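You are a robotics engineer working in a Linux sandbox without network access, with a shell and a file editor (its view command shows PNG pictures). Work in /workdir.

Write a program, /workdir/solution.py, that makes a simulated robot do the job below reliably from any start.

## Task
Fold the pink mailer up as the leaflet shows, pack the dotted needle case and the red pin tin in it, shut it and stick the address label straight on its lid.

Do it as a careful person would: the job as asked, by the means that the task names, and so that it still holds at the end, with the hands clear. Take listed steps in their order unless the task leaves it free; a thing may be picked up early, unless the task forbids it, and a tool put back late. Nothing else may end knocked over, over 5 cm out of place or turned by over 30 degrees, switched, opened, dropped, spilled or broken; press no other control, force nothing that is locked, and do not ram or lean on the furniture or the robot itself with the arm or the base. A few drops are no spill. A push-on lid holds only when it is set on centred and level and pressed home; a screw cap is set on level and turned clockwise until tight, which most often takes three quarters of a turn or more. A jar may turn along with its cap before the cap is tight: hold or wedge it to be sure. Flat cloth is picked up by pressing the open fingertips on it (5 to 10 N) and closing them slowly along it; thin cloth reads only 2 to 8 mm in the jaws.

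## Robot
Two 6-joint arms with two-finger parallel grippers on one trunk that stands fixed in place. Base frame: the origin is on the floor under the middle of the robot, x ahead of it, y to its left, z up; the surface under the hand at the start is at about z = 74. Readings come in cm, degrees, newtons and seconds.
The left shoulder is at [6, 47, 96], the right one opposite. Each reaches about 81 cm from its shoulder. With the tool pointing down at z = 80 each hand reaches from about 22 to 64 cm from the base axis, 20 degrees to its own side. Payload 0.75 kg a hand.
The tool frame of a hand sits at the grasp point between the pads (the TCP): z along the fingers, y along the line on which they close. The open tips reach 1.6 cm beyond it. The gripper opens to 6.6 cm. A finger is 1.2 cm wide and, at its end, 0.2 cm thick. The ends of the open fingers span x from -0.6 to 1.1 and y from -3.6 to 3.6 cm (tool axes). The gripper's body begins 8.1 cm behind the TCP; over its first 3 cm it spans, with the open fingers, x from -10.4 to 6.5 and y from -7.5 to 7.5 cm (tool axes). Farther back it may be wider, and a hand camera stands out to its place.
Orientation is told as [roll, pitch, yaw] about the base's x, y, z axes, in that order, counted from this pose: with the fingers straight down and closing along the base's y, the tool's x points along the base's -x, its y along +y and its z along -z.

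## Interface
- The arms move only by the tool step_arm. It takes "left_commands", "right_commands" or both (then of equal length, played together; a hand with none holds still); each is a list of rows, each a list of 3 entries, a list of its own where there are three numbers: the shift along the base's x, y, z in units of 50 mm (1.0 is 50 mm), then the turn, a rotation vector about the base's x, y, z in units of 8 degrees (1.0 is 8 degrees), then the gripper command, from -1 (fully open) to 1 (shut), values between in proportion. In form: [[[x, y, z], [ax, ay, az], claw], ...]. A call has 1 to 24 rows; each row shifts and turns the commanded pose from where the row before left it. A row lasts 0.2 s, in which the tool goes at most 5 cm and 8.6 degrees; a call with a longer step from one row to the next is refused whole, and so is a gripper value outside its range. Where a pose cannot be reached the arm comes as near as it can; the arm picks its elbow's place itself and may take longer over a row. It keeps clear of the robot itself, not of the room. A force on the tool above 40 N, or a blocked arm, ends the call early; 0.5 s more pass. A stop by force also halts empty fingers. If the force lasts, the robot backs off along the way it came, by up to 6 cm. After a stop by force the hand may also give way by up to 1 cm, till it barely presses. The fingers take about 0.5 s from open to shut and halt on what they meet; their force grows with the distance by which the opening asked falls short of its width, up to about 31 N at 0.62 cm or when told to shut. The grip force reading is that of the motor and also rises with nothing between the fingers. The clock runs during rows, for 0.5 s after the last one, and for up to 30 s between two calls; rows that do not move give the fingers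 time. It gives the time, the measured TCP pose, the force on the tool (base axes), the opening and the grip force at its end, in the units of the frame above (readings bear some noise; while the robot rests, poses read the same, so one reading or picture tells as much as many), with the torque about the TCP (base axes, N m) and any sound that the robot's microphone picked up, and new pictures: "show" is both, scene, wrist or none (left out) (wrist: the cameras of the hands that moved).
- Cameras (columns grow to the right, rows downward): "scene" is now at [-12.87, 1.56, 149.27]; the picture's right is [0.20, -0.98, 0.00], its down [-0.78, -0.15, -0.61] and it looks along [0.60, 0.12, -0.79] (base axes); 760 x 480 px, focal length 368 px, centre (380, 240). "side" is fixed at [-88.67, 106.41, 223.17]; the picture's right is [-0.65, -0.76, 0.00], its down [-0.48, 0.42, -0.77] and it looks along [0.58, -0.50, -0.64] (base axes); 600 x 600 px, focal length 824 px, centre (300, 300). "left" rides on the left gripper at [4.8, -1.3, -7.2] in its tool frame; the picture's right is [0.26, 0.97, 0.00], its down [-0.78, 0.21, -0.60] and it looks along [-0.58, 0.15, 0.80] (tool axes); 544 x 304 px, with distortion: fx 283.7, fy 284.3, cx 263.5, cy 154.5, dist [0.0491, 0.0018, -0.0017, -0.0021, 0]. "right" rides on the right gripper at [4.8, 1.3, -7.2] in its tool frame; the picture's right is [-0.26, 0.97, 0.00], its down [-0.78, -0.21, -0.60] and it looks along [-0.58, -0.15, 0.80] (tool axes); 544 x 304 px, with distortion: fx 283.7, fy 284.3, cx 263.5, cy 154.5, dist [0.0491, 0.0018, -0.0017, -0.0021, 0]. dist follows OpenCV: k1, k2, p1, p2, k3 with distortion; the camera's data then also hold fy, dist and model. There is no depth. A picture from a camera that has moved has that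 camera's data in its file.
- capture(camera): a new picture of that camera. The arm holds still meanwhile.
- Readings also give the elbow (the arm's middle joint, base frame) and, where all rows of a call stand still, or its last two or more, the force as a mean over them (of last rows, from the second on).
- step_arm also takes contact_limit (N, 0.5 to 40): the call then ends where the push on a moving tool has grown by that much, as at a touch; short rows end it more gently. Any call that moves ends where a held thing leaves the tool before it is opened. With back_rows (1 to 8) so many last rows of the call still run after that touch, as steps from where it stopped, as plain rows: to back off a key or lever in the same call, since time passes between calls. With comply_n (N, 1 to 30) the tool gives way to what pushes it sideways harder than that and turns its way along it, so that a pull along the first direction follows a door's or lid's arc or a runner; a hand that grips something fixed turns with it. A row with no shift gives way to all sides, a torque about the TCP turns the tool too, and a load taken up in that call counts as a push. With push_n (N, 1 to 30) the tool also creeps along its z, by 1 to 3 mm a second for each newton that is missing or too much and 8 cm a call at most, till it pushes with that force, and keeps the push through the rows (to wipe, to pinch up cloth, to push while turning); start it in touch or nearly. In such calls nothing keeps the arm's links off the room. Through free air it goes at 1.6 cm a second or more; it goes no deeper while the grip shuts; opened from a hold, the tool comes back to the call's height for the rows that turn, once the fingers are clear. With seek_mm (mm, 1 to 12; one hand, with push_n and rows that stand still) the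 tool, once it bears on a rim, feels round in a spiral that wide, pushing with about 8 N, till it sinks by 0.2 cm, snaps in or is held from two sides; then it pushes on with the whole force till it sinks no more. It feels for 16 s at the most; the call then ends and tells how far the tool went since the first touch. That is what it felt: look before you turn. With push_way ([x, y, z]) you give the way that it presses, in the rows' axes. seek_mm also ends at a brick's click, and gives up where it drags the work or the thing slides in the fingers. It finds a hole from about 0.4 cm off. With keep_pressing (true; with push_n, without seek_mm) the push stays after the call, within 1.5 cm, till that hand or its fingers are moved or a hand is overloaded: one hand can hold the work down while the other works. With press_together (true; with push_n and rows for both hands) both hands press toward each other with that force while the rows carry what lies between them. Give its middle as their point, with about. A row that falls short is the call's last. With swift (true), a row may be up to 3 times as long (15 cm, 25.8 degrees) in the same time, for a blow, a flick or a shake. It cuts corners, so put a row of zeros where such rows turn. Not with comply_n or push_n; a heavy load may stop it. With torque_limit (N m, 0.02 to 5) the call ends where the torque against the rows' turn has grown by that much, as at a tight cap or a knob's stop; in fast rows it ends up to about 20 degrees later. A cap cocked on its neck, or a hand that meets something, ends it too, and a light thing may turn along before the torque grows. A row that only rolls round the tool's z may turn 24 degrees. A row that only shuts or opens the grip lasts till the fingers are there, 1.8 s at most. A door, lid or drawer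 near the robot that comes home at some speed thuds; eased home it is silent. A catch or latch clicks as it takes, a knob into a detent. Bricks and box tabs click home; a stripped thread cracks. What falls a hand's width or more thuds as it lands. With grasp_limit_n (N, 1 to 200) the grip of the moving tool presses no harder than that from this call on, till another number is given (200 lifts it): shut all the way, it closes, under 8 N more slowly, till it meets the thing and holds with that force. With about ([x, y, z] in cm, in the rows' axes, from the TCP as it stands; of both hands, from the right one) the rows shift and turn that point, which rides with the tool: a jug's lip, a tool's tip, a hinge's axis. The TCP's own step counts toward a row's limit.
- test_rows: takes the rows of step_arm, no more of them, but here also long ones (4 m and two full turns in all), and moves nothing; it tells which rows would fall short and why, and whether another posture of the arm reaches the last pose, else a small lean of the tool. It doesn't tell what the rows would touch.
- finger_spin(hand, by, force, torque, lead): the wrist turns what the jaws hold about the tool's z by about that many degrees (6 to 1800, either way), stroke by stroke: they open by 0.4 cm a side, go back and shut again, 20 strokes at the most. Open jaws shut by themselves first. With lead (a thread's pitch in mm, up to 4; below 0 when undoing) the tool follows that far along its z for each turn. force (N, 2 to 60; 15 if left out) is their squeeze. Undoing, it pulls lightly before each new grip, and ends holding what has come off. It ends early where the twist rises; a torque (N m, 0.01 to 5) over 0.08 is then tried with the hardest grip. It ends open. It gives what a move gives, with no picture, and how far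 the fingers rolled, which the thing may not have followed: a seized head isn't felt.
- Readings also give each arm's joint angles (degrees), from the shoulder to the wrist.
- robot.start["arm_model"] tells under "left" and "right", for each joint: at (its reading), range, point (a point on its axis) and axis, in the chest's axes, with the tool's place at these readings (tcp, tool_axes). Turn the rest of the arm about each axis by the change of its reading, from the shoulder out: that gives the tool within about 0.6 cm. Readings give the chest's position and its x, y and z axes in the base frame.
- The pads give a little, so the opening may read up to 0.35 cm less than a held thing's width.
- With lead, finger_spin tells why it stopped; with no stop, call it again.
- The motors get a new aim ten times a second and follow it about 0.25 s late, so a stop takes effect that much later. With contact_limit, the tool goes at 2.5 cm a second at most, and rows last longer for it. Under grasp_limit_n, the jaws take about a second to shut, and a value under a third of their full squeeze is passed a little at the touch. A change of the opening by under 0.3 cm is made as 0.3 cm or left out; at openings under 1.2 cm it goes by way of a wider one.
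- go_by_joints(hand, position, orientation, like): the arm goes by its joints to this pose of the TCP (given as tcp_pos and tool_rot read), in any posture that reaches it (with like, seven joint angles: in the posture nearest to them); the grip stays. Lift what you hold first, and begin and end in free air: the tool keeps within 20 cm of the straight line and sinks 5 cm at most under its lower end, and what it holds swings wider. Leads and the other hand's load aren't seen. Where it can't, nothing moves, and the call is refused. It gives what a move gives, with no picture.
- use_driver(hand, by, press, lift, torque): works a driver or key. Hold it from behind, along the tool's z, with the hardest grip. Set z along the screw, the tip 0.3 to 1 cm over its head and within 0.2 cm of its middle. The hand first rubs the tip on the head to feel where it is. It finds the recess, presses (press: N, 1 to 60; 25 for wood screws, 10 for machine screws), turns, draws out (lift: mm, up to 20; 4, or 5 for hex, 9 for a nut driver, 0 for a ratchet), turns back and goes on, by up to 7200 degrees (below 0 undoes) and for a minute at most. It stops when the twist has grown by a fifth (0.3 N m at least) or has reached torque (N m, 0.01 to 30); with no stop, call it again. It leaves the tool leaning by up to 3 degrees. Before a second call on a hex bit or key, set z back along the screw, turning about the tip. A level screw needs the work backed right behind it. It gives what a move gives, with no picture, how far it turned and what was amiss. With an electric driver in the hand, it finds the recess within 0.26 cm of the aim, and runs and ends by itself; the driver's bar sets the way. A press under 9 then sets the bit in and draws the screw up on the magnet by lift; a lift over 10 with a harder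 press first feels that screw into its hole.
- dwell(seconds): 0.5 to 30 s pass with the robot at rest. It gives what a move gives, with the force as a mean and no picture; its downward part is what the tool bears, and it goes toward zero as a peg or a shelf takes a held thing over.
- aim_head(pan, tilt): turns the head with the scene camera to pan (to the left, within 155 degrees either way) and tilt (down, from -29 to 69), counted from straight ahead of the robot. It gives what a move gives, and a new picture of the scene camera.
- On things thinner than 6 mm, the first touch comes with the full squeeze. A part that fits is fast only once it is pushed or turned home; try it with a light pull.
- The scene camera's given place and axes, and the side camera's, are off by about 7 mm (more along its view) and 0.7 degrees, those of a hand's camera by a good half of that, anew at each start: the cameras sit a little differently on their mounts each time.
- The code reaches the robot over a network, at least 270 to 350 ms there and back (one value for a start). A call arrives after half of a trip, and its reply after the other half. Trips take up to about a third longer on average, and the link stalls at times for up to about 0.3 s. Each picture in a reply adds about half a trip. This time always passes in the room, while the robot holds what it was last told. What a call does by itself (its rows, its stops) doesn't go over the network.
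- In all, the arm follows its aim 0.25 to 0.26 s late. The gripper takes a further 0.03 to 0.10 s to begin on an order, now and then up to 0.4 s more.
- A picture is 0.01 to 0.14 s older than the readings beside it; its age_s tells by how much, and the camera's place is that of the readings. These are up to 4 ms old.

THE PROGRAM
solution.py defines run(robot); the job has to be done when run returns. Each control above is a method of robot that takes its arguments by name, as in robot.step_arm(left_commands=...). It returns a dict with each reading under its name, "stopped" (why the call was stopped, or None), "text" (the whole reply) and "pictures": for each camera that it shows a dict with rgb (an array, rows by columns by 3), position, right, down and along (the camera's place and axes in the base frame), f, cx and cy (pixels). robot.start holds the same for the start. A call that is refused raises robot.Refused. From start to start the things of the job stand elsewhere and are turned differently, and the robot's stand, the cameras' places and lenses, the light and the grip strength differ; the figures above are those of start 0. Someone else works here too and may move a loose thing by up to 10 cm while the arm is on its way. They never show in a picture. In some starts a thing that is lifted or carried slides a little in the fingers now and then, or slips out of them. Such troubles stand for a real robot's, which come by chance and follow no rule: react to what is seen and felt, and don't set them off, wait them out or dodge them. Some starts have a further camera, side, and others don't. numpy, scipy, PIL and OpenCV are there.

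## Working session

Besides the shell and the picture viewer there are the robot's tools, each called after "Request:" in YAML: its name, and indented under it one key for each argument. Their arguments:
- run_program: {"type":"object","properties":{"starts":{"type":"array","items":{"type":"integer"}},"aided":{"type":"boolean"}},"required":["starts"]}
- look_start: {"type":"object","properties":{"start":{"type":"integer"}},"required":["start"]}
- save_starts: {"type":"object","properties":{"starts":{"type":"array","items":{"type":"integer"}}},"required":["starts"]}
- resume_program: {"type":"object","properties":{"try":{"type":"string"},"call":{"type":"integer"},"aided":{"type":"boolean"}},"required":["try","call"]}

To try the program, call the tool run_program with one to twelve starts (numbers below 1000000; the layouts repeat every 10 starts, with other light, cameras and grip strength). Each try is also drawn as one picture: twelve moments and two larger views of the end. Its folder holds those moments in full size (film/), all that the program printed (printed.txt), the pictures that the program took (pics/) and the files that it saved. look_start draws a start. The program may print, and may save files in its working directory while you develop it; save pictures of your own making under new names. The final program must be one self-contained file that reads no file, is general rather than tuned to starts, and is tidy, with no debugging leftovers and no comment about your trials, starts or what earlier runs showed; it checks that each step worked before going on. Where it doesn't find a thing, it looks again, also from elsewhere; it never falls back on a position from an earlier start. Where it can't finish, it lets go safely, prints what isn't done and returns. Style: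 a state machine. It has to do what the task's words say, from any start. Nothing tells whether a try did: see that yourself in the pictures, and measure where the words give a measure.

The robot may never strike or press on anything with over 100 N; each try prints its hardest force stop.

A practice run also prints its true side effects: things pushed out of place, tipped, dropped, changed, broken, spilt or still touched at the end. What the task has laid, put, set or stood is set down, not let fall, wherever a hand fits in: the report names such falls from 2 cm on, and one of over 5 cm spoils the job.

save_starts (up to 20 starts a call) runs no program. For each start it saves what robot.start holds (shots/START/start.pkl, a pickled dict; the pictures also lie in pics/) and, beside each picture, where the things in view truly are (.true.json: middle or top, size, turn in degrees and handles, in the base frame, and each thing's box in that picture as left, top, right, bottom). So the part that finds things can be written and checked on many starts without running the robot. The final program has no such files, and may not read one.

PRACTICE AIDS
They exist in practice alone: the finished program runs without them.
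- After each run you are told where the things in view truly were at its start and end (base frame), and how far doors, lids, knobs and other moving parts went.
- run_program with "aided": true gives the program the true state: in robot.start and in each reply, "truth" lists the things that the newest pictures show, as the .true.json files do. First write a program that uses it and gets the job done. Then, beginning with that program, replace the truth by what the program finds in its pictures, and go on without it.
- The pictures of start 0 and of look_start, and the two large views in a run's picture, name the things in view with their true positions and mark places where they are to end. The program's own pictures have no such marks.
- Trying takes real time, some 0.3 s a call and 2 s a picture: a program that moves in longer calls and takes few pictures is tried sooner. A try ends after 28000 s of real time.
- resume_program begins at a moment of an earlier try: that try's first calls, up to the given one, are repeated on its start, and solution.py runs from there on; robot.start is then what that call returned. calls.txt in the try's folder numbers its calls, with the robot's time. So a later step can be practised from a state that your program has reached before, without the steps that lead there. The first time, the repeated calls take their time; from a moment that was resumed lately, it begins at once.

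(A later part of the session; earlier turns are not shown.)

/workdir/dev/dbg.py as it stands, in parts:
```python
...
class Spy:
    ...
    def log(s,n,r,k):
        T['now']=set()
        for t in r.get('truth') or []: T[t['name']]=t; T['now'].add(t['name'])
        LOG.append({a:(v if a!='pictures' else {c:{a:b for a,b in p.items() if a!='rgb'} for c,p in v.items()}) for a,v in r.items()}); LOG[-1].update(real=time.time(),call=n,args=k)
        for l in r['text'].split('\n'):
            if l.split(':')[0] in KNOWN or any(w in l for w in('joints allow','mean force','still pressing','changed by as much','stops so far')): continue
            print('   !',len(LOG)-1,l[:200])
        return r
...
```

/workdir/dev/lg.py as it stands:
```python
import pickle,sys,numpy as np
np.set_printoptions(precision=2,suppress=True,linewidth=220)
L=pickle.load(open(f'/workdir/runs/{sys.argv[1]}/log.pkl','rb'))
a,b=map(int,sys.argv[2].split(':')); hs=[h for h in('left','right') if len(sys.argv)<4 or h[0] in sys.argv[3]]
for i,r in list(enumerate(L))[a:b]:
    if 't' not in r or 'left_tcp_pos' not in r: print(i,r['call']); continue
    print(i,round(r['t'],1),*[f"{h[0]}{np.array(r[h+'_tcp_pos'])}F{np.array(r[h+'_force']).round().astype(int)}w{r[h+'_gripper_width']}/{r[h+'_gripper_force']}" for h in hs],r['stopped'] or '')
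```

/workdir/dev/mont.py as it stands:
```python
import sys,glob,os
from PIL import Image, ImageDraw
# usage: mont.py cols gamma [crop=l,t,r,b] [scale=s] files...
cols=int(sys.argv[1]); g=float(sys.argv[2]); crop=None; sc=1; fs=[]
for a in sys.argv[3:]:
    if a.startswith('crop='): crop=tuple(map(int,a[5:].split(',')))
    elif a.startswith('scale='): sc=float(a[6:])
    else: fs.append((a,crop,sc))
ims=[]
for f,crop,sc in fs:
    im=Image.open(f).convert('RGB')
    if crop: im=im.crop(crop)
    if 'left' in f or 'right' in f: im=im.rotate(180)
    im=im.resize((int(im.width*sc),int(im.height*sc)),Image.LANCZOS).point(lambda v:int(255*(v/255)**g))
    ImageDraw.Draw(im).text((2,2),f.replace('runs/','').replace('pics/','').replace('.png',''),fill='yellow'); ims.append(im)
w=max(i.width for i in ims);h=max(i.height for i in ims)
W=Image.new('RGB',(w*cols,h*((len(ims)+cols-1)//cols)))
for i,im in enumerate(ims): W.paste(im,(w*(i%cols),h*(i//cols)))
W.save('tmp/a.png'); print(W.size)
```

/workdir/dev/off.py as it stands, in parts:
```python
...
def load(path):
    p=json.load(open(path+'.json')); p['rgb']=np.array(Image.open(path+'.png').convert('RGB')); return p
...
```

```bash
cd /workdir; grep '^ear\|^{' runs/028_start[05]/out.txt;  python3 dev/lg.py 028_start0 9:21 l; python3 dev/lg.py 028_start5 9:22 l; ls runs/028_start0/pics | tr '\n' ' ' | cut -c1-600; python3 dev/mont.py 2 0.7 runs/028_start0/pics/019_left.png runs/028_start5/pics/020_left.png crop=230,130,530,330 scale=1.8 runs/028_start3/pics/090_scene.png runs/028_start3/pics/089_scene.png
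```

```text
runs/028_start0/out.txt:{ 8.150184561319993 -1.9220500116196867e-18
runs/028_start0/out.txt:ear 0.375 27.0
runs/028_start5/out.txt:{ 7.237590462293536 0.23153040518449255
runs/028_start5/out.txt:ear 0.9583333333333334 8.732350234869173
9 31.6 l[28.84 -3.43 77.21]F[-2  3  0]w6.59/0.1 
10 36.0 l[29.37 -4.04 76.74]F[-2  5  4]w6.59/0.0 
11 41.8 l[28.5  -4.3  76.59]F[-6  5  6]w4.02/2.2 
12 44.1 l[28.27 -4.37 76.56]F[-4 -4 -1]w3.47/2.5 
13 46.3 l[27.99 -4.36 76.71]F[-6  0 -2]w2.92/2.1 
14 48.5 l[28.12 -4.45 77.42]F[-9  5  1]w2.96/4.0 
15 50.8 l[28.32 -4.58 78.06]F[-11   5   1]w3.0/4.6 
16 53.0 l[28.52 -4.7  78.47]F[-10   2   2]w3.0/4.8 
17 56.0 l[33.34 -3.36 80.01]F[-1  2  0]w0.0/23.8 
18 57.7 l[32.54 -3.11 78.47]F[ 1 -2  0]w4.56/0.2 
19 capture
20 62.6 l[30.42 -3.86 79.47]F[ 0  1 -1]w1.25/0.1 
9 32.5 l[46.61  2.18 77.31]F[-2  3  1]w6.59/0.0 
10 36.9 l[47.19  1.25 76.93]F[-5  7  5]w6.59/0.1 
11 42.8 l[47.26  1.36 76.89]F[-2  5  9]w6.3/3.2 
12 45.7 l[47.26  1.83 76.82]F[-2  6  4]w5.25/3.5 
13 48.5 l[47.27  1.99 76.8 ]F[-1  5  0]w4.9/2.3 
14 51.2 l[47.33  2.38 76.82]F[ 0  5 -2]w3.98/2.9 
15 53.5 l[47.32  2.52 77.16]F[-2  6 -1]w3.66/3.0 
16 56.3 l[47.36  2.53 77.91]F[-2  7 -1]w3.34/2.9 
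17 58.8 l[46.45  0.02 79.93]F[ 2 -2 -1]w1.78/0.2 
18 61.0 l[46.62 -0.44 81.26]F[-2  4  0]w0.0/0.1 
19 62.8 l[46.59  0.49 79.96]F[ 5 -5 -1]w4.5/0.0 
20 capture
21 67.6 l[47.42  0.33 79.79]F[-3  4  1]w1.2/0.0 
000_left.json 000_left.png 000_right.json 000_right.png 000_scene.json 000_scene.png 000_side.json 000_side.png 002_scene.json 002_scene.png 003_left.json 003_left.png 003_right.json 003_right.png 004_left.json 004_left.png 004_right.json 004_right.png 006_left.json 006_left.png 006_right.json 006_right.png 007_left.json 007_left.png 007_right.json 007_right.png 009_left.json 009_left.png 009_right.json 009_right.png 027_left.json 027_left.png 043_left.json 043_left.png 043_right.json 043_right.png 061_left.json 061_left.png 061_right.json 061_right.png 063_left.json 063_left.png 063_right.jsoTraceback (most recent call last):
  File "/workdir/dev/mont.py", line 11, in <module>
    im=Image.open(f).convert('RGB')
       ~~~~~~~~~~^^^
    fp = builtins.open(filename, "rb")
FileNotFoundError: [Errno 2] No such file or directory: 'runs/028_start0/pics/019_left.png'
```

```bash
cd /workdir; python3 - <<'E'
import pickle,numpy as np
for run in ('027_start7','027_start9'):
    L=pickle.load(open(f'runs/{run}/log.pkl','rb')); line=''
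    for r in L[9:]:
        a=r['args']; hs=[h for h in('left','right') if h+'_commands' in a]
        if len(hs)!=1:
            if line: print(line); line=''
            continue
        h=hs[0]; rows=a[h+'_commands']; sh=np.sum([x[0] for x in rows],0)*5
        line+=f"{r[h+'_gripper_width']:.1f}/{r[h+'_gripper_force']:.0f}{'i' if np.hypot(*sh[:2])>.3 else ''} "
E
```

```text
6.6/0i 6.4/2 6.0/3 5.7/4 5.7/3 5.4/3 5.0/3 5.0/3 5.0/3 4.7/4 4.7/3 4.7/2 4.4/2 4.0/3 3.4/3 2.6/3 1.6/2i 
6.6/0i 6.3/3 5.9/3 5.9/3 5.6/4 5.6/3 4.5/0 
6.6/0i 4.0/5 3.9/6 3.5/5 3.2/7 2.5/6 2.4/7i 2.4/6i 2.5/7i 2.5/9i 2.5/8i 2.5/9i 2.5/11i 2.6/10i 2.6/11i 1.6/0i 
6.6/0i 6.0/2 5.5/3 5.5/2 5.2/3 5.2/3 4.8/3 4.2/3 4.2/3 4.2/3 4.2/3 3.7/3 3.7/3 3.4/3 3.0/3 2.0/3 1.1/1i 
6.6/0i 3.7/6 3.3/6 3.2/6 2.6/6 2.5/6i 2.5/7i 2.5/7i 2.6/8i 2.6/10i 2.6/10i 2.6/11i 2.9/11i 3.2/11i 2.3/0 
6.6/0i 5.6/6 5.5/6i 5.3/5 4.8/6 4.4/7 4.2/6 3.8/5 3.5/8 3.5/7 3.4/6 3.3/5 3.1/5 2.5/6 1.9/6i 0.0/2i 
6.5/0i 0.0/2 0.0/2i 0.0/2i 0.0/2i 0.0/1i 0.0/2i 0.0/2i 0.0/1i 0.0/2i 0.0/2i 
6.6/0i 5.4/3 5.1/2 4.5/3 4.0/2 4.0/2 4.0/2 3.6/3 3.6/3 3.3/2 3.0/3 3.0/3 2.0/0 
```

```bash
cd /workdir; ls; ls dev; wc -l dev/*.py; cat dev/geo.py dev/arm.py
```

```text
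dev
pics
runs
shots
solution.py
start0
tmp
arm.py
base.py
build.py
bundle.py
cam.py
dbg.py
dry.py
e1.py
e10.py
e11.py
e12.py
e13.py
e14.py
e15.py
e16.py
e17.py
e18.py
e19.py
e2.py
e20.py
e21.py
e3.py
e4.py
e5.py
e6.py
e7.py
e8.py
e9.py
fake.py
fitoff.py
fold.py
geo.py
hull.py
kin.py
lg.py
lib0.py
mk.sh
model.py
mont.py
o.sh
off.py
room.py
show.sh
sight.py
starts.json
   222 dev/arm.py
    67 dev/base.py
    15 dev/build.py
    89 dev/bundle.py
    24 dev/cam.py
    31 dev/dbg.py
   101 dev/dry.py
    26 dev/e1.py
    19 dev/e10.py
    27 dev/e11.py
    37 dev/e12.py
    27 dev/e13.py
    15 dev/e14.py
    22 dev/e15.py
    44 dev/e16.py
    37 dev/e17.py
    33 dev/e18.py
    32 dev/e19.py
    27 dev/e2.py
    31 dev/e20.py
    37 dev/e21.py
    13 dev/e3.py
     8 dev/e4.py
    30 dev/e5.py
    29 dev/e6.py
    29 dev/e7.py
    23 dev/e8.py
    27 dev/e9.py
     2 dev/fake.py
    23 dev/fitoff.py
   175 dev/fold.py
    76 dev/geo.py
    11 dev/hull.py
    26 dev/kin.py
     7 dev/lg.py
   104 dev/lib0.py
   126 dev/model.py
    19 dev/mont.py
    24 dev/off.py
    22 dev/room.py
   267 dev/sight.py
  2004 total
import re

import cv2
import numpy as np
from scipy import ndimage
from scipy.optimize import least_squares

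HANDS = ("left", "right")
X, Y, Z = np.eye(3)
DOWN = np.diag([-1.0, 1.0, -1.0])       # tool axes at roll = pitch = yaw = 0
TIP = np.array([0.3, 0.0, 1.6])         # middle of the fingertips in the tool frame, cm
GAPE = 6.6                              # widest opening of the jaws, cm
OPEN, SHUT = -1.0, 1.0


# ---------------------------------------------------------------- geometry

def vec(*parts):
    return np.array(parts, float)


def unit(v):
    return np.asarray(v, float) / np.linalg.norm(v)


def turn(rotvec):
    """Rotation matrix of a rotation vector in degrees."""
    return cv2.Rodrigues(np.radians(np.asarray(rotvec, float)))[0]


def rotvec(R):
    """Rotation vector, in degrees, of a rotation matrix."""
    w = vec(R[2, 1] - R[1, 2], R[0, 2] - R[2, 0], R[1, 0] - R[0, 1]) / 2
    s, c = np.linalg.norm(w), (np.trace(R) - 1) / 2
    if s < 1e-6:
        return np.degrees(w if c > 0 else cv2.Rodrigues(R)[0].ravel())
    return np.degrees(w / s * np.arctan2(s, c))


def from_rpy(rpy):
    return turn(Z * rpy[2]) @ turn(Y * rpy[1]) @ turn(X * rpy[0]) @ DOWN


def to_rpy(R):
    M = R @ DOWN.T
    return np.degrees([np.arctan2(M[2, 1], M[2, 2]), -np.arcsin(M[2, 0]), np.arctan2(M[1, 0], M[0, 0])])


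def aim(z, x):
    """Tool axes with the fingers along z and the hand camera on the side of x."""
    z = unit(z)
    x = unit(x - z * (x @ z))
    return np.column_stack([x, np.cross(z, x), z])


def orthonormal(M):
    U, _, Vt = np.linalg.svd(np.asarray(M, float))
    return U @ Vt


def wrap(angle):
    return (angle + 180) % 360 - 180


def sin(angle):
    return np.sin(np.radians(angle))


def cos(angle):
    return np.cos(np.radians(angle))


def jaws(width):
    """Gripper command for an opening in cm."""
    return float(np.clip(1 - 2 * width / GAPE, -1, 1))


# -------------------------------------------------------------------- arms

JOINTS = [0, 1, 3, 4, 5, 6]                             # the joints that move
PLAY = vec(0.14, 0.78, 0.43, 0.2, 0.2, 0.16)            # lag by friction, degrees
STIFFNESS = vec(1.2, 4.6, 4.0, 0.8, 1.5, 0.2)           # N m per degree


class Arm:
    """One arm: its kinematics, its last reading and what it has been told.

    Poses are those of the point between the fingertips. The joints truly
    stand at their readings plus `offset`, which the hand camera measures.
    """

    def __init__(self, name, start):
        model, chest = start["arm_model"][name], vec(*start["chest position"])
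        self.name = name
        self.side = 1 if name == "left" else -1
        self.zero = np.array(model["at"])[JOINTS]
        self.limits = np.array(model["range"])[JOINTS]
        self.points = np.array(model["point"])[JOINTS] + chest
        self.axes = np.array([unit(a) for a in np.array(model["axis"])[JOINTS]])
        self.home_R = orthonormal(np.array(model["tool_axes"]).T)
        self.home_tip = model["tcp"] + chest + self.home_R @ TIP
        self.offset = np.zeros(6)
        self.read(start)
        self.grip = jaws(self.width)
        self.goal, self.told, self.lead = self.q.copy(), self.q.copy(), np.zeros(6)
        self.push, self.trust = np.zeros(3), 0.0

    def forward(self, q):
        """Fingertip place, tool axes and Jacobian (per degree) at these angles."""
        R, t, points, axes = np.eye(3), np.zeros(3), [], []
        for point, axis, angle in zip(self.points, self.axes, q - self.zero):
            points.append(R @ point + t)
            axes.append(R @ axis)
            Q = turn(axis * angle)
            t, R = t + R @ (point - Q @ point), R @ Q
        tip, axes = R @ self.home_tip + t, np.array(axes)
        return tip, R @ self.home_R, np.vstack([np.radians(np.cross(axes, tip - points).T), axes.T])

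    def inverse(self, tip, R, q):
        """Angles near q for a pose, and by how much they miss it."""
        for _ in range(40):
            at, axes, J = self.forward(q)
            miss = np.r_[tip - at, rotvec(R @ axes.T)]
            if np.abs(miss).max() < 3e-3:
                break
            step = np.linalg.solve(J.T @ J + 1e-4 * np.eye(6), J.T @ miss)
            q = np.clip(q + step * min(1, 15 / np.abs(step).max()), *self.limits.T)
        return q, np.abs(miss).max()

    def read(self, reply):
        R = from_rpy(reply[self.name + "_tool_rot"])
        tip = reply[self.name + "_tcp_pos"] + R @ TIP
        self.q = self.inverse(tip, R, np.array(reply[self.name + "_joint angles"])[JOINTS])[0]
        self.force = vec(*reply[self.name + "_force"])
        self.width = reply[self.name + "_gripper_width"]

    def pose(self, q=None):
        return self.forward((self.q if q is None else q) + self.offset)[:2]

    @property
    def tip(self):
        return self.pose()[0]

    @property
    def aimed(self):
        return self.pose(self.goal)

    def solve(self, tip, R, near):
        q, miss = self.inverse(tip, R, near + self.offset)
        return q - self.offset, miss

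    def posture(self, tip, R):
        """Angles for a pose with the elbow up and the wrist least twisted, and their miss."""
        waist = self.side * np.degrees(np.arctan2(self.points[0][1] - tip[1], tip[0] - self.points[0][0]))
        found = [self.solve(tip, R, vec(waist, 35, 80, 0, 70, roll)) for roll in (-110, 0, 110)]
        return min(found, key=lambda option: option[1] + 1e-4 * np.abs(option[0][3:]).sum())

    def swing_to(self, tip, R):
        """Waypoints on a straight line to a pose, the wrist turning the way that its joints allow."""
        start, q = self.aimed[0], self.posture(tip, R)[0]
        parts = int(np.ceil(np.abs(q - self.goal).max() / 30 + 1e-6))
        return [Way(start + (tip - start) * k / parts, self.pose(self.goal + (q - self.goal) * k / parts)[1])
                for k in range(1, parts + 1)]

    def tcp(self, q):
        tip, R, _ = self.forward(q)
        return tip - R @ TIP, R

    def bracing(self, q, push):
        """Joint offsets with which the tool exerts this force."""
        return np.degrees(self.forward(q)[2][:3].T @ push) / 100 / STIFFNESS


class Way:
    """A waypoint; what is left out stays. `push`, a force to exert there, ends when the hand moves on."""

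    def __init__(self, tip=None, R=None, grip=None, push=None, rows=1):
        self.tip, self.R, self.grip, self.push, self.rows = tip, R, grip, push, rows


class Body:
    """Plays waypoints on both arms, leading each joint by its friction lag."""

    def __init__(self, robot):
        self.robot = robot
        self.left, self.right = self.arms = [Arm(name, robot.start) for name in HANDS]
        self.reply = robot.start

    def other(self, arm):
        return self.right if arm is self.left else self.left

    def note(self, reply):
        self.reply = reply
        for arm in self.arms:
            arm.read(reply)
        return reply

    @staticmethod
    def spread(paths, step, swing):
        """Cuts lists of waypoints into rows that run together."""
        rows = {arm: [] for arm in paths}
        last = {arm: (*arm.aimed, arm.grip, arm.push) for arm in paths}
        longest = max(len(ways) for ways in paths.values())
        for ways in zip(*(ways + [Way()] * (longest - len(ways)) for ways in paths.values())):
            legs, count = {}, 1
            for arm, way in zip(paths, ways):
                tip, R, grip, push = last[arm]
                last[arm] = (tip if way.tip is None else way.tip, R if way.R is None else way.R,
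                             grip if way.grip is None else way.grip,
                             push * (way.tip is None) if way.push is None else way.push)
                push = push * (way.tip is None or way.push is not None)
                legs[arm] = tip, last[arm][0] - tip, R, rotvec(last[arm][1] @ R.T), push
                count = max(count, way.rows, np.linalg.norm(legs[arm][1]) / step, np.linalg.norm(legs[arm][3]) / swing)
            count = int(np.ceil(count - 0.01))
            for arm, (tip, shift, R, twist, push) in legs.items():
                rows[arm] += [(tip + shift * k, turn(twist * k) @ R, last[arm][2], push + (last[arm][3] - push) * k)
                              for k in np.arange(1, count + 1) / count]
        return rows

    def move(self, paths, step=3.0, swing=6.0, free=True, leading=20, **options):
        """Runs {arm: [Way, ...]}; False where the robot stopped short."""
        plans = {}
        for arm, rows in self.spread(paths, step, swing).items():
            goal, lead, plans[arm] = arm.goal, arm.lead, []
            braced = goal + arm.bracing(goal, arm.push)
            for tip, R, grip, push in rows:
                goal, before = arm.solve(tip, R, goal)[0], braced
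                braced = goal + arm.bracing(goal, push)
                lead = np.clip(lead + leading * (braced - before), -PLAY, PLAY)
                plans[arm].append((braced + lead, grip, goal, lead, push))
        plans = self.limit_steps(plans)
        count = len(next(iter(plans.values())))
        for first in range(0, count, 24):
            if not self.send({arm: plan[first:first + 24] for arm, plan in plans.items()}, options):
                return False
        for arm in paths if free else ():
            if not arm.push.any():
                arm.told = arm.told + (1 - arm.trust) * (arm.q - arm.goal)
                arm.trust = 0.6
        return True

    @staticmethod
    def limit_steps(plans):
        """Splits rows that the leads have made longer than a row may be."""
        split = {arm: [] for arm in plans}
        for entries in zip(*plans.values()):
            before = {arm: split[arm][-1][0] if split[arm] else arm.told for arm in plans}
            parts = 1
            for arm, entry in zip(plans, entries):
                (p0, R0), (p1, R1) = arm.tcp(before[arm]), arm.tcp(entry[0])
                parts = max(parts, np.linalg.norm(p1 - p0) / 4.7, np.linalg.norm(rotvec(R1 @ R0.T)) / 8.2)
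            parts = int(np.ceil(parts))
            for arm, (told, *rest) in zip(plans, entries):
                split[arm] += [(before[arm] + (told - before[arm]) * k / parts, *rest) for k in range(1, parts + 1)]
        return split

    def send(self, plans, options):
        commands, poses = {}, {}
        for arm, plan in plans.items():
            poses[arm] = [arm.tcp(q) for q in [arm.told] + [entry[0] for entry in plan]]
            commands[arm.name + "_commands"] = [
                [((p1 - p0) / 5).tolist(), (rotvec(R1 @ R0.T) / 8).tolist(), float(entry[1])]
                for (p0, R0), (p1, R1), entry in zip(poses[arm], poses[arm][1:], plan)]
        reply = self.note(self.robot.step_arm(**commands, **options))
        short = reply["stopped"] or "out of reach" in reply["text"]
        row = re.search(r"in row (\d+).*row's line", reply["stopped"] or "")
        for arm, plan in plans.items():
            k = min(int(row.group(1)), len(plan)) if row else len(plan)
            arm.told, arm.grip, arm.goal, arm.lead, arm.push = plan[k - 1]
            if row:
                (p0, _), (p1, R) = poses[arm][k - 1:k + 1]
                way = (p1 - p0) / max(np.linalg.norm(p1 - p0), 1e-6)
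                p1 = p1 + way * ((arm.tcp(arm.q)[0] - p1) @ way)
                arm.told = arm.inverse(p1 + R @ TIP, R, arm.q)[0]
            elif short:
                arm.told = arm.q.copy()
            if short:
                arm.goal, arm.lead, arm.push = arm.q.copy(), np.clip(arm.told - arm.q, -PLAY, PLAY), np.zeros(3)
            if short or "push_n" in options:
                arm.trust = 0.0
        for arm in self.arms if short else ():
            if arm not in plans:
                arm.goal, arm.told, arm.lead, arm.push = arm.q.copy(), arm.q.copy(), np.zeros(6), np.zeros(3)
        return not short

    def grip(self, arm, grip, limit=None):
        """Works the jaws alone and waits for them."""
        options = {} if limit is None else {"grasp_limit_n": limit}
        arm.grip = grip
        self.note(self.robot.step_arm(**{arm.name + "_commands": [[[0, 0, 0], [0, 0, 0], grip]]}, **options))

    def go(self, arm, *ways, **options):
        return self.move({arm: list(ways)}, **options)

    def touch(self, arm, shift, limit=4.0):
        """Moves slowly until the hand meets something; True if it did."""
        return not self.go(arm, Way(arm.aimed[0] + shift), step=0.3, free=False, leading=0, contact_limit=limit)
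```

```bash
cd /workdir; cat dev/room.py dev/model.py
```

```text
# --------------------------------------------------------------- clearance

def hull(tip, R, width=GAPE):
    """Points on a hand that stands at this pose."""
    points = [(x, side * (width / 2 + 0.2 * back), back) for side in (-1, 1) for back in range(0, 10, 2)
              for x in (-0.6 - 0.35 * back, 0.6 + 0.15 * back)]
    points += [(x, y, back) for x in (-3, 2.3) for y in np.linspace(-7.5, 7.5, 9) for back in (9.7, 12)]
    points += [(x, y, back) for y in (-2.3, 0, 2.3) for x, back in (
        (4, 8.3), (6.2, 8.3), (6.2, 10.3), (-6, 13), (-8.7, 11.5), (-10.6, 12.3), (-9.7, 14.5), (-6, 15.5))]
    points += [(x, y, back) for x in (-3, 3) for y in (-3, 3) for back in range(14, 27, 3)]
    return tip + (np.array(points) * (1, 1, -1)) @ R.T


def gap(points, others):
    return float(np.sqrt(((points[:, None] - others) ** 2).sum(-1).min()))


def ease(arm, tip, R):
    """Degrees by which a pose keeps the joints off their ends and the wrist off straight."""
    q, miss = arm.posture(tip, R)
    return float(min(np.abs(q[:, None] - arm.limits).min(), abs(q[4])) - 20 * miss)

# ------------------------------------------------------------------ mailer
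# Card coordinates, cm: u along the base's long side, v towards the lid.

SKIN = 0.14                             # half the card's thickness
HALF_U, HALF_V = 8.3, 5.15              # the base, from its middle to the creases
WALL, EAR_U, EAR, LID, TUCK = 5.46, 7.95, 4.72, 9.88, 4.82
RIM_U, INNER_U, FLAP_U, WING_U, WING = 13.85, 14.52, 19.69, 7.25, 4.49


def blank_panels():
    """name: (parent, a point of the crease, the way out from it, outline)."""
    def whole(half):
        return half + [(-u, v) for u, v in half[::-1]]

    def strip(u0, v0, u1, v1):
        return [(u0, -v0), (u1, -v1), (u1, v1), (u0, v0)]

    panels = {
        "base": (None, (0, 0), (0, 1), whole([(8.3, -5.15), (8.3, 5.15)])),
        "front": ("base", (0, -5.15), (0, -1), whole([(7.95, -5.15), (7.95, -10.6), (1.15, -10.6), (0.6, -9.65)])),
        "back": ("base", (0, 5.15), (0, 1), whole([(7.95, 5.15), (7.95, 10.62)])),
        "lid": ("back", (0, 10.62), (0, 1), whole([(7.25, 10.62), (7.25, 20.5)])),
        "tuck": ("lid", (0, 20.5), (0, 1), whole([(6.72, 20.5), (6.7, 23.58), (6.03, 24.75), (4.9, 25.32)])),
    }
    ear = [(7.95, 5.42), (12.67, 5.42), (12.68, 8.8), (10.17, 10.27), (7.95, 10.4)]
    wing = [(7.25, 10.75), (9.03, 11.47), (10.52, 13.04), (11.73, 15.0), (11.74, 18.27), (7.25, 19.85)]
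    for s in (1, -1):
        for kind, parent, u, outline in (
                ("outer", "base", HALF_U, strip(HALF_U, 5.3, RIM_U, 5.3)),
                ("rim", ("outer", s), RIM_U, strip(RIM_U, 4.9, INNER_U, 4.87)),
                ("inner", ("rim", s), INNER_U, strip(INNER_U, 4.87, FLAP_U, 4.58)),
                ("front ear", "front", EAR_U, [(u, -v) for u, v in ear]),
                ("back ear", "back", EAR_U, ear),
                ("wing", "lid", WING_U, wing)):
            panels[kind, s] = (parent, (s * u, 0), (s, 0), [(s * a, b) for a, b in outline])
    return panels


PANELS = blank_panels()
NAMES = list(PANELS)
CREASES = NAMES[1:]


def inside_outline(outline, point):
    return cv2.pointPolygonTest(np.float32(outline), (float(point[0]), float(point[1])), False) > 0


def edge_samples():
    """Points along all panel edges: panel, place, outward normal, and if it is a cut."""
    rows = []
    for k, name in enumerate(NAMES):
        outline = np.array(PANELS[name][3], float)
        kin = [p[3] for other, p in PANELS.items() if name == p[0] or other == PANELS[name][0]]
        for a, b in zip(outline, np.roll(outline, -1, axis=0)):
            length = np.linalg.norm(b - a)
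            normal = vec(b[1] - a[1], a[0] - b[0]) / length
            normal *= -1 if inside_outline(outline, (a + b) / 2 + 0.05 * normal) else 1
            for along in np.linspace(0.3, length - 0.3, int(length / 0.45)) if length > 1 else ():
                point = a + (b - a) * along / length
                rows.append((k, *point, 0, *normal, 0, not any(inside_outline(o, point + 0.05 * normal) for o in kin)))
    rows = np.array(rows, float)
    return rows[:, 0].astype(int), rows[:, 1:4], rows[:, 4:7], rows[:, 7] > 0


def panel_chart():
    """Which panel lies at each point of the flat blank, 20 cells to the cm."""
    chart = np.full((760, 840), -1, np.int16)
    for k, name in enumerate(NAMES):
        cv2.fillPoly(chart, [np.round((np.array(PANELS[name][3]) + (21, 12)) * 20).astype(np.int32)], k)
    return chart


EDGE_PANEL, EDGE_POINT, EDGE_NORMAL, EDGE_CUT = edge_samples()
CHART = panel_chart()


class Mailer:
    """The mailer in one shape: place and yaw of its base, and its crease angles."""

    def __init__(self, place, yaw, angles):
        self.place, self.yaw, self.angle = np.array(place, float), float(yaw), dict(zip(CREASES, angles))
        self.R = turn(Z * yaw)
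        self.u, self.v = self.R[:, 0], self.R[:, 1]
        self.frames, self.hinges, self.chains = {"base": (self.R, self.place)}, {}, {"base": []}
        for name in CREASES:
            parent, point, out, _ = PANELS[name]
            (R, t), point, axis = self.frames[parent], vec(*point, 0), np.cross(vec(*out, 0), Z)
            Q = turn(axis * self.angle[name])
            self.frames[name] = R @ Q, t + R @ (point - Q @ point)
            self.hinges[name] = R @ point + t, R @ axis
            self.chains[name] = self.chains[parent] + [name]

    def bent(self, angles):
        return Mailer(self.place, self.yaw, [angles.get(name, self.angle[name]) for name in CREASES])

    def at(self, u, v, z=0.0, panel="base"):
        """Where a point given in card coordinates is."""
        R, t = self.frames[panel]
        return R @ vec(u, v, z) + t

    def way(self, u, v, z):
        """A direction given in the base's axes."""
        return self.R @ vec(u, v, z)

    def local(self, point):
        return (point - self.place) @ self.R

    def edges(self):
        """Edge samples in the room: place, outward normal, normal of the face."""
        R = np.array([self.frames[name][0] for name in NAMES])[EDGE_PANEL]
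        t = np.array([self.frames[name][1] for name in NAMES])[EDGE_PANEL]
        return np.einsum("nij,nj->ni", R, EDGE_POINT) + t, np.einsum("nij,nj->ni", R, EDGE_NORMAL), R[:, :, 2]

    def cast(self, origin, rays):
        """How far along each ray the first panel lies (inf for none), and which it is."""
        depth, panel = np.full(rays.shape[:-1], np.inf), np.full(rays.shape[:-1], -1)
        for k, name in enumerate(NAMES):
            R, t = self.frames[name]
            start, way = (origin - t) @ R, rays @ R
            far = (np.copysign(SKIN, start[2]) - start[2]) / np.where(np.abs(way[..., 2]) < 1e-6, 1e-6, way[..., 2])
            column = np.clip((start[0] + far * way[..., 0] + 21) * 20 + 0.5, 0, 839).astype(int)
            row = np.clip((start[1] + far * way[..., 1] + 12) * 20 + 0.5, 0, 759).astype(int)
            hit = (CHART[row, column] == k) & (far > 0) & (far < depth)
            depth[hit], panel[hit] = far[hit], k
        return depth, panel
```

```bash
cd /workdir; cat dev/sight.py
```

```text
# ------------------------------------------------------------------- sight

# What the open fingers cover in the left hand's picture; the right is its mirror image.
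FINGER_MASK = ([(-20, 50), (186, 52), (186, 112), (82, 310), (-20, 310)],
               [(334, 142), (352, 96), (550, 190), (550, 310), (366, 310)])

# Parts of the state that the pictures correct.
JOINT = {"left": np.arange(0, 6), "right": np.arange(12, 18)}
MOUNT = {"left": np.arange(6, 12), "right": np.arange(18, 24), "scene": np.arange(24, 30)}
POSE, SHAKE = np.arange(30, 34), np.arange(34, 40)
CREASE = {name: 40 + k for k, name in enumerate(CREASES)}


def pinkness(rgb):
    """High on pink card; about zero on grey, white, wood and strong red."""
    r, g, b = cv2.GaussianBlur(np.float32(rgb), (0, 0), 0.9).transpose(2, 0, 1)
    return np.clip(r - g - 1.5 * np.clip(g - b - 0.06 * r, 0, None) - 4 * np.clip(0.52 * r - g, 0, None), 0, None)


def lookup(image, pixels):
    flat = np.float32(pixels).reshape(-1, 2)
    return ndimage.map_coordinates(image, flat.T[::-1], order=1, mode="nearest").reshape(pixels.shape[:-1])


class View:
    """A picture, with the camera's pose as read and as corrected."""

    def __init__(self, name, picture, arm=None):
        self.name, self.arm, self.rgb = name, arm, np.asarray(picture["rgb"])
        self.focal = vec(picture["f"], picture.get("fy", picture["f"]))
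        self.middle = vec(picture["cx"], picture["cy"])
        self.dist = np.array(picture.get("dist", np.zeros(5)), float)
        self.size = vec(*self.rgb.shape[1::-1])
        self.place = vec(*picture["position"])
        self.R = orthonormal([picture["right"], picture["down"], picture["along"]]).T
        self.q = None if arm is None else arm.q.copy()
        tip, R = (np.zeros(3), np.eye(3)) if arm is None else arm.forward(self.q)[:2]
        self.mount = (self.place - tip) @ R, R.T @ self.R
        self.clear = np.zeros(self.rgb.shape[:2], np.float32)
        self.clear[3:-3, 3:-3] = 1
        for outline in FINGER_MASK if arm else ():
            mirrored = [(x if arm.side > 0 else 530 - x, y) for x, y in outline]
            cv2.fillPoly(self.clear, [np.int32([(-50 if x < 0 else 600 if x > 530 else x, y) for x, y in mirrored])], 0)
        pink = pinkness(self.rgb)
        strong = pink[pink > 24]
        self.pink = np.clip(pink / (np.median(strong) if strong.size > 500 else 50), 0, 1.3)

    def correct(self, state):
        """Puts the camera where the state says that it truly was."""
        if self.arm is None:
            self.tip, self.tool = np.zeros(3), np.eye(3)
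        else:
            self.tip, self.tool, self.jacobian = self.arm.forward(self.q + state[JOINT[self.name]])
        error = state[MOUNT[self.name]] + state[SHAKE]
        self.place = self.tip + self.tool @ (self.mount[0] + error[:3])
        self.R = self.tool @ turn(error[3:]) @ self.mount[1]

    def project(self, points):
        seen = (points - self.place) @ self.R
        x, y = np.moveaxis(seen[..., :2] / np.maximum(seen[..., 2:], 1e-2), -1, 0)
        k1, k2, p1, p2, _ = self.dist
        r2 = np.minimum(x * x + y * y, 4)
        k = 1 + r2 * (k1 + r2 * k2)
        return np.stack([x * k + 2 * p1 * x * y + p2 * (r2 + 2 * x * x),
                         y * k + 2 * p2 * x * y + p1 * (r2 + 2 * y * y)], -1) * self.focal + self.middle

    def rays(self, pixels):
        plain = (np.asarray(pixels, float) - self.middle) / self.focal
        plain = cv2.undistortPoints(plain.reshape(-1, 1, 2), np.eye(3), self.dist).reshape(plain.shape)
        rays = np.concatenate([plain, np.ones_like(plain[..., :1])], -1) @ self.R.T
        return rays / np.linalg.norm(rays, axis=-1, keepdims=True)

    def on_plane(self, pixels, height):
        rays = self.rays(pixels)
        return self.place + rays * (height - self.place[2]) / np.minimum(rays[..., 2:], -1e-3)

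    def outline(self, box, panels=None):
        """The mailer's edges that should show: samples, places, pixels and normals in the picture."""
        points, out, face = box.edges()
        index = np.arange(len(points)) if panels is None else np.flatnonzero(np.isin(EDGE_PANEL, panels))
        points, out, face = points[index], out[index], face[index]
        sight = points - self.place
        sight /= np.linalg.norm(sight, axis=1, keepdims=True)
        facing = (face * sight).sum(1)
        points = points - SKIN * np.sign(facing)[:, None] * face + 0.1 * ~EDGE_CUT[index, None] * out
        pixels = self.project(points)
        along = self.project(points + 0.05 * np.cross(face, out)) - pixels
        normals = along[:, ::-1] * (1, -1) / (np.linalg.norm(along, axis=1, keepdims=True) + 1e-9)
        normals *= np.sign(((self.project(points + 0.05 * out) - pixels) * normals).sum(1))[:, None]
        good = (lookup(self.clear, pixels) > 0.9) & (np.abs(facing) > 0.2) & ((points - self.place) @ self.R[:, 2] > 4)
        if not good.any():
            return index[good], points[good], pixels[good], normals[good]
        index, points, pixels, normals, out, sight = (a[good] for a in (index, points, pixels, normals, out, sight))
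        _, panel = box.cast(self.place, self.rays(pixels + np.multiply.outer([-2.5, 3], normals)))
        band = EDGE_CUT[index] & ((out * sight).sum(1) < -0.3) & (self.arm is not None)
        good = (panel[0] == EDGE_PANEL[index]) & ((panel[1] < 0) | band)
        return index[good], points[good], pixels[good], normals[good]

    def steps(self, pixels, normals, shifts):
        """By how much the pink falls off across each edge, at these shifts along its normal."""
        at = pixels[:, None] + normals[:, None] * np.asarray(shifts, float)[:, None]
        before, after = (lookup(self.pink, at + normals[:, None] * d) for d in (-1.25, 1.25))
        return (before - after) * (before > 0.3) * (lookup(self.clear, at) > 0.9)

    def agreement(self, box, panels=None):
        """Of the edges that should show: how many do, and how many there are."""
        _, _, pixels, normals = self.outline(box, panels)
        return int((self.steps(pixels, normals, (-2, -1, 0, 1, 2)).max(1) > 0.15).sum()), len(pixels)

    def silhouette(self, box, cell):
        image = np.zeros(np.ceil(self.size[::-1] / cell).astype(int), np.float32)
        for name, (_, _, _, outline) in PANELS.items():
            corners = np.array([box.at(u, v, 0, name) for u, v in outline])
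            rim = np.concatenate([np.linspace(a, b, 5) for a, b in zip(corners, np.roll(corners, -1, axis=0))])
            pixels = np.clip((self.project(rim) + 0.5) / cell - 0.5, -2000, 2000)
            cv2.fillPoly(image, [np.int32(pixels * 8)], 1, shift=3)
        return image

    def match(self, box, reach, cell):
        """The shift in pixels, up to reach, at which the mailer covers the pink best, and its score."""
        shape = self.silhouette(box, cell)
        ring = cv2.dilate(shape, np.ones((9, 9))) - shape
        seen = cv2.resize((2 * np.clip(2 * self.pink - 0.4, 0, 1) - 1) * self.clear, shape.shape[::-1],
                          interpolation=cv2.INTER_AREA)
        pad = int(reach / cell)
        score = cv2.matchTemplate(np.pad(seen, pad), shape - ring, cv2.TM_CCORR) / max((shape + ring).sum(), 1)
        row, column = np.unravel_index(score.argmax(), score.shape)
        return vec(column - pad, row - pad) * cell, float(score.max())


class Belief:
    """Kalman filter over the arms' and cameras' errors and the mailer's pose and creases."""

    def __init__(self, arms):
        self.arms = arms
        self.state = np.zeros(40 + len(CREASES))
        self.state[POSE] = 36, 0, 75, -90
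        sigma = np.full(len(self.state), 0.3)
        for hand in HANDS:
            sigma[JOINT[hand]], sigma[MOUNT[hand]] = (1, 1, 1, 2.5, 2.5, 2.5), (0.4, 0.3, 0.4, 0.4, 0.4, 0.4)
        sigma[MOUNT["scene"]], sigma[POSE] = (0.7, 0.7, 0.9, 0.6, 0.6, 0.6), (3, 3, 0.5, 5)
        self.cover = np.diag(sigma ** 2)

    @staticmethod
    def shape(state):
        return Mailer(state[POSE[:3]], state[POSE[3]], state[40:])

    @property
    def box(self):
        return self.shape(self.state)

    def assume(self, index, value, sigma):
        self.state[index] = value
        self.cover[index, :] = self.cover[:, index] = 0
        self.cover[index, index] = np.square(sigma)

    def loosen(self, shift, twist):
        """The mailer may have moved by about this much."""
        self.cover[POSE, POSE] += np.square([shift, shift, 0, twist])

    def sigma(self, name):
        return float(np.sqrt(self.cover[CREASE[name], CREASE[name]]))

    @staticmethod
    def slopes(view, box, index, points, normals):
        """How far each part of the state moves each edge in the picture."""
        pixels = view.project(points)
        slope = np.stack([((view.project(points + 0.01 * e) - pixels) * normals).sum(1) for e in np.eye(3)], 1) / 0.01
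        H = np.zeros((len(points), 40 + len(CREASES)))

        def torque(about):
            return np.radians(np.cross(points - about, slope))

        H[:, MOUNT[view.name]] = H[:, SHAKE] = -np.hstack([slope @ view.tool, torque(view.place) @ view.tool])
        if view.arm is not None:
            H[:, JOINT[view.name]] = -np.hstack([slope, torque(view.tip)]) @ view.jacobian
        H[:, POSE] = np.column_stack([slope, torque(box.place) @ Z])
        for name, (point, axis) in box.hinges.items():
            carried = np.array([name in box.chains[other] for other in NAMES])[EDGE_PANEL[index]]
            H[:, CREASE[name]] = carried * (torque(point) @ axis)
        return H

    def fit(self, view, state, reaches):
        """Pulls the state onto the edges in a picture; gives it with its covariance."""
        prior = np.linalg.inv(self.cover)
        total = prior
        for reach in reaches:
            view.correct(state)
            box = self.shape(state)
            index, points, pixels, normals = view.outline(box)
            shifts = np.arange(-reach, reach + 0.1, 0.5)
            steps = view.steps(pixels, normals, shifts)
            peak = (steps >= np.roll(steps, 1, 1)) & (steps > np.roll(steps, -1, 1)) & (steps > 0.13)
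            peak[:, [0, -1]] = False
            found = peak.any(1)
            if found.sum() < 12:
                break
            best = (peak * np.minimum(steps, 0.45) / (1 + (shifts / reach) ** 2)).argmax(1)[found]
            a, b, c = (steps[found][np.arange(len(best)), best + d] for d in (-1, 0, 1))
            miss = shifts[best] + 0.25 * (a - c) / (a - 2 * b + c - 1e-9)
            H = self.slopes(view, box, index[found], points[found], normals[found])
            step = np.zeros(len(state))
            for width in (reach, reach / 2, reach / 3, reach / 4):
                weight = 1 / (1 + ((miss - H @ step) / max(width, 1)) ** 2) ** 2 / (1 + reach / 4) ** 2
                total = prior + H.T @ (weight[:, None] * H)
                step = np.linalg.solve(total, H.T @ (weight * miss) + prior @ (self.state - state))
            state = state + step
        view.correct(state)
        return state, np.linalg.inv(total)

    def shifted(self, view, state, shift):
        """The likeliest state in which the mailer appears shifted by so many pixels."""
        box = self.shape(state)
        index, points, _, _ = view.outline(box)
        if len(index) < 12:
            return state
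        H = np.array([self.slopes(view, box, index, points, np.tile(e, (len(index), 1))).mean(0) for e in np.eye(2)])
        return state + self.cover @ H.T @ np.linalg.solve(H @ self.cover @ H.T + 4 * np.eye(2), shift)

    def sweep(self, view, state, name):
        """The angle of one crease at which its panels fit the picture best."""
        box = self.shape(state)
        panels = [k for k, other in enumerate(NAMES) if name in box.chains[other]]
        expected, sigma = self.state[CREASE[name]], self.sigma(name)

        def score(angle):
            _, _, pixels, normals = view.outline(box.bent({name: angle}), panels)
            strength = np.clip(view.steps(pixels, normals, (-2, 0, 2)).max(1), 0, 0.3) / 0.3
            return (strength - 0.35).sum() - ((angle - expected) / sigma) ** 2

        return max(np.arange(max(expected - 3 * sigma, -6), min(expected + 3 * sigma, 175), 2.0), key=score)

    def observe(self, view, reach=0):
        """Takes in a picture of the mailer; gives the share of its edges that agree."""
        self.assume(SHAKE, 0, (0.06, 0.06, 0.06, 0.1, 0.1, 0.1) if view.arm else 0.02)
        state = self.state.copy()
        view.correct(state)
        if reach:
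            state = self.shifted(view, state, view.match(self.shape(state), reach, 4 if view.arm else 2)[0])
            state, _ = self.fit(view, state, (20, 14, 10, 7) if view.arm else (8, 6))
        for name in CREASES:
            if self.sigma(name) > 4:
                state[CREASE[name]] = self.sweep(view, state, name)
        state, cover = self.fit(view, state, (7, 5, 4, 3, 3) if view.arm else (4, 3, 2, 2))
        agree, count = view.agreement(self.shape(state))
        share = agree / max(count, 40)
        if share > 0.55:
            self.state, self.cover = state, cover
            for arm in self.arms:
                arm.offset = state[JOINT[arm.name]]
        return share

    def search(self, view):
        """Finds the mailer, in the shape that it is taken to have, anywhere in the head's picture."""
        view.correct(self.state)
        state = self.state.copy()
        for span, step in ((180, 10), (9, 3)):
            tries = []
            for yaw in state[POSE[3]] + np.arange(-span, span, step):
                box = Mailer(state[POSE[:3]], yaw, state[40:])
                shift, score = view.match(box, 120, 2)
                tries.append((score, yaw, *view.on_plane(view.project(box.place) + shift, box.place[2])[:2]))
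            _, yaw, x, y = max(tries)
            state[POSE[[0, 1, 3]]] = x, y, wrap(yaw)
        self.assume(POSE[[0, 1, 3]], state[POSE[[0, 1, 3]]], (2, 2, 5))
        return self.observe(view, 12)
```

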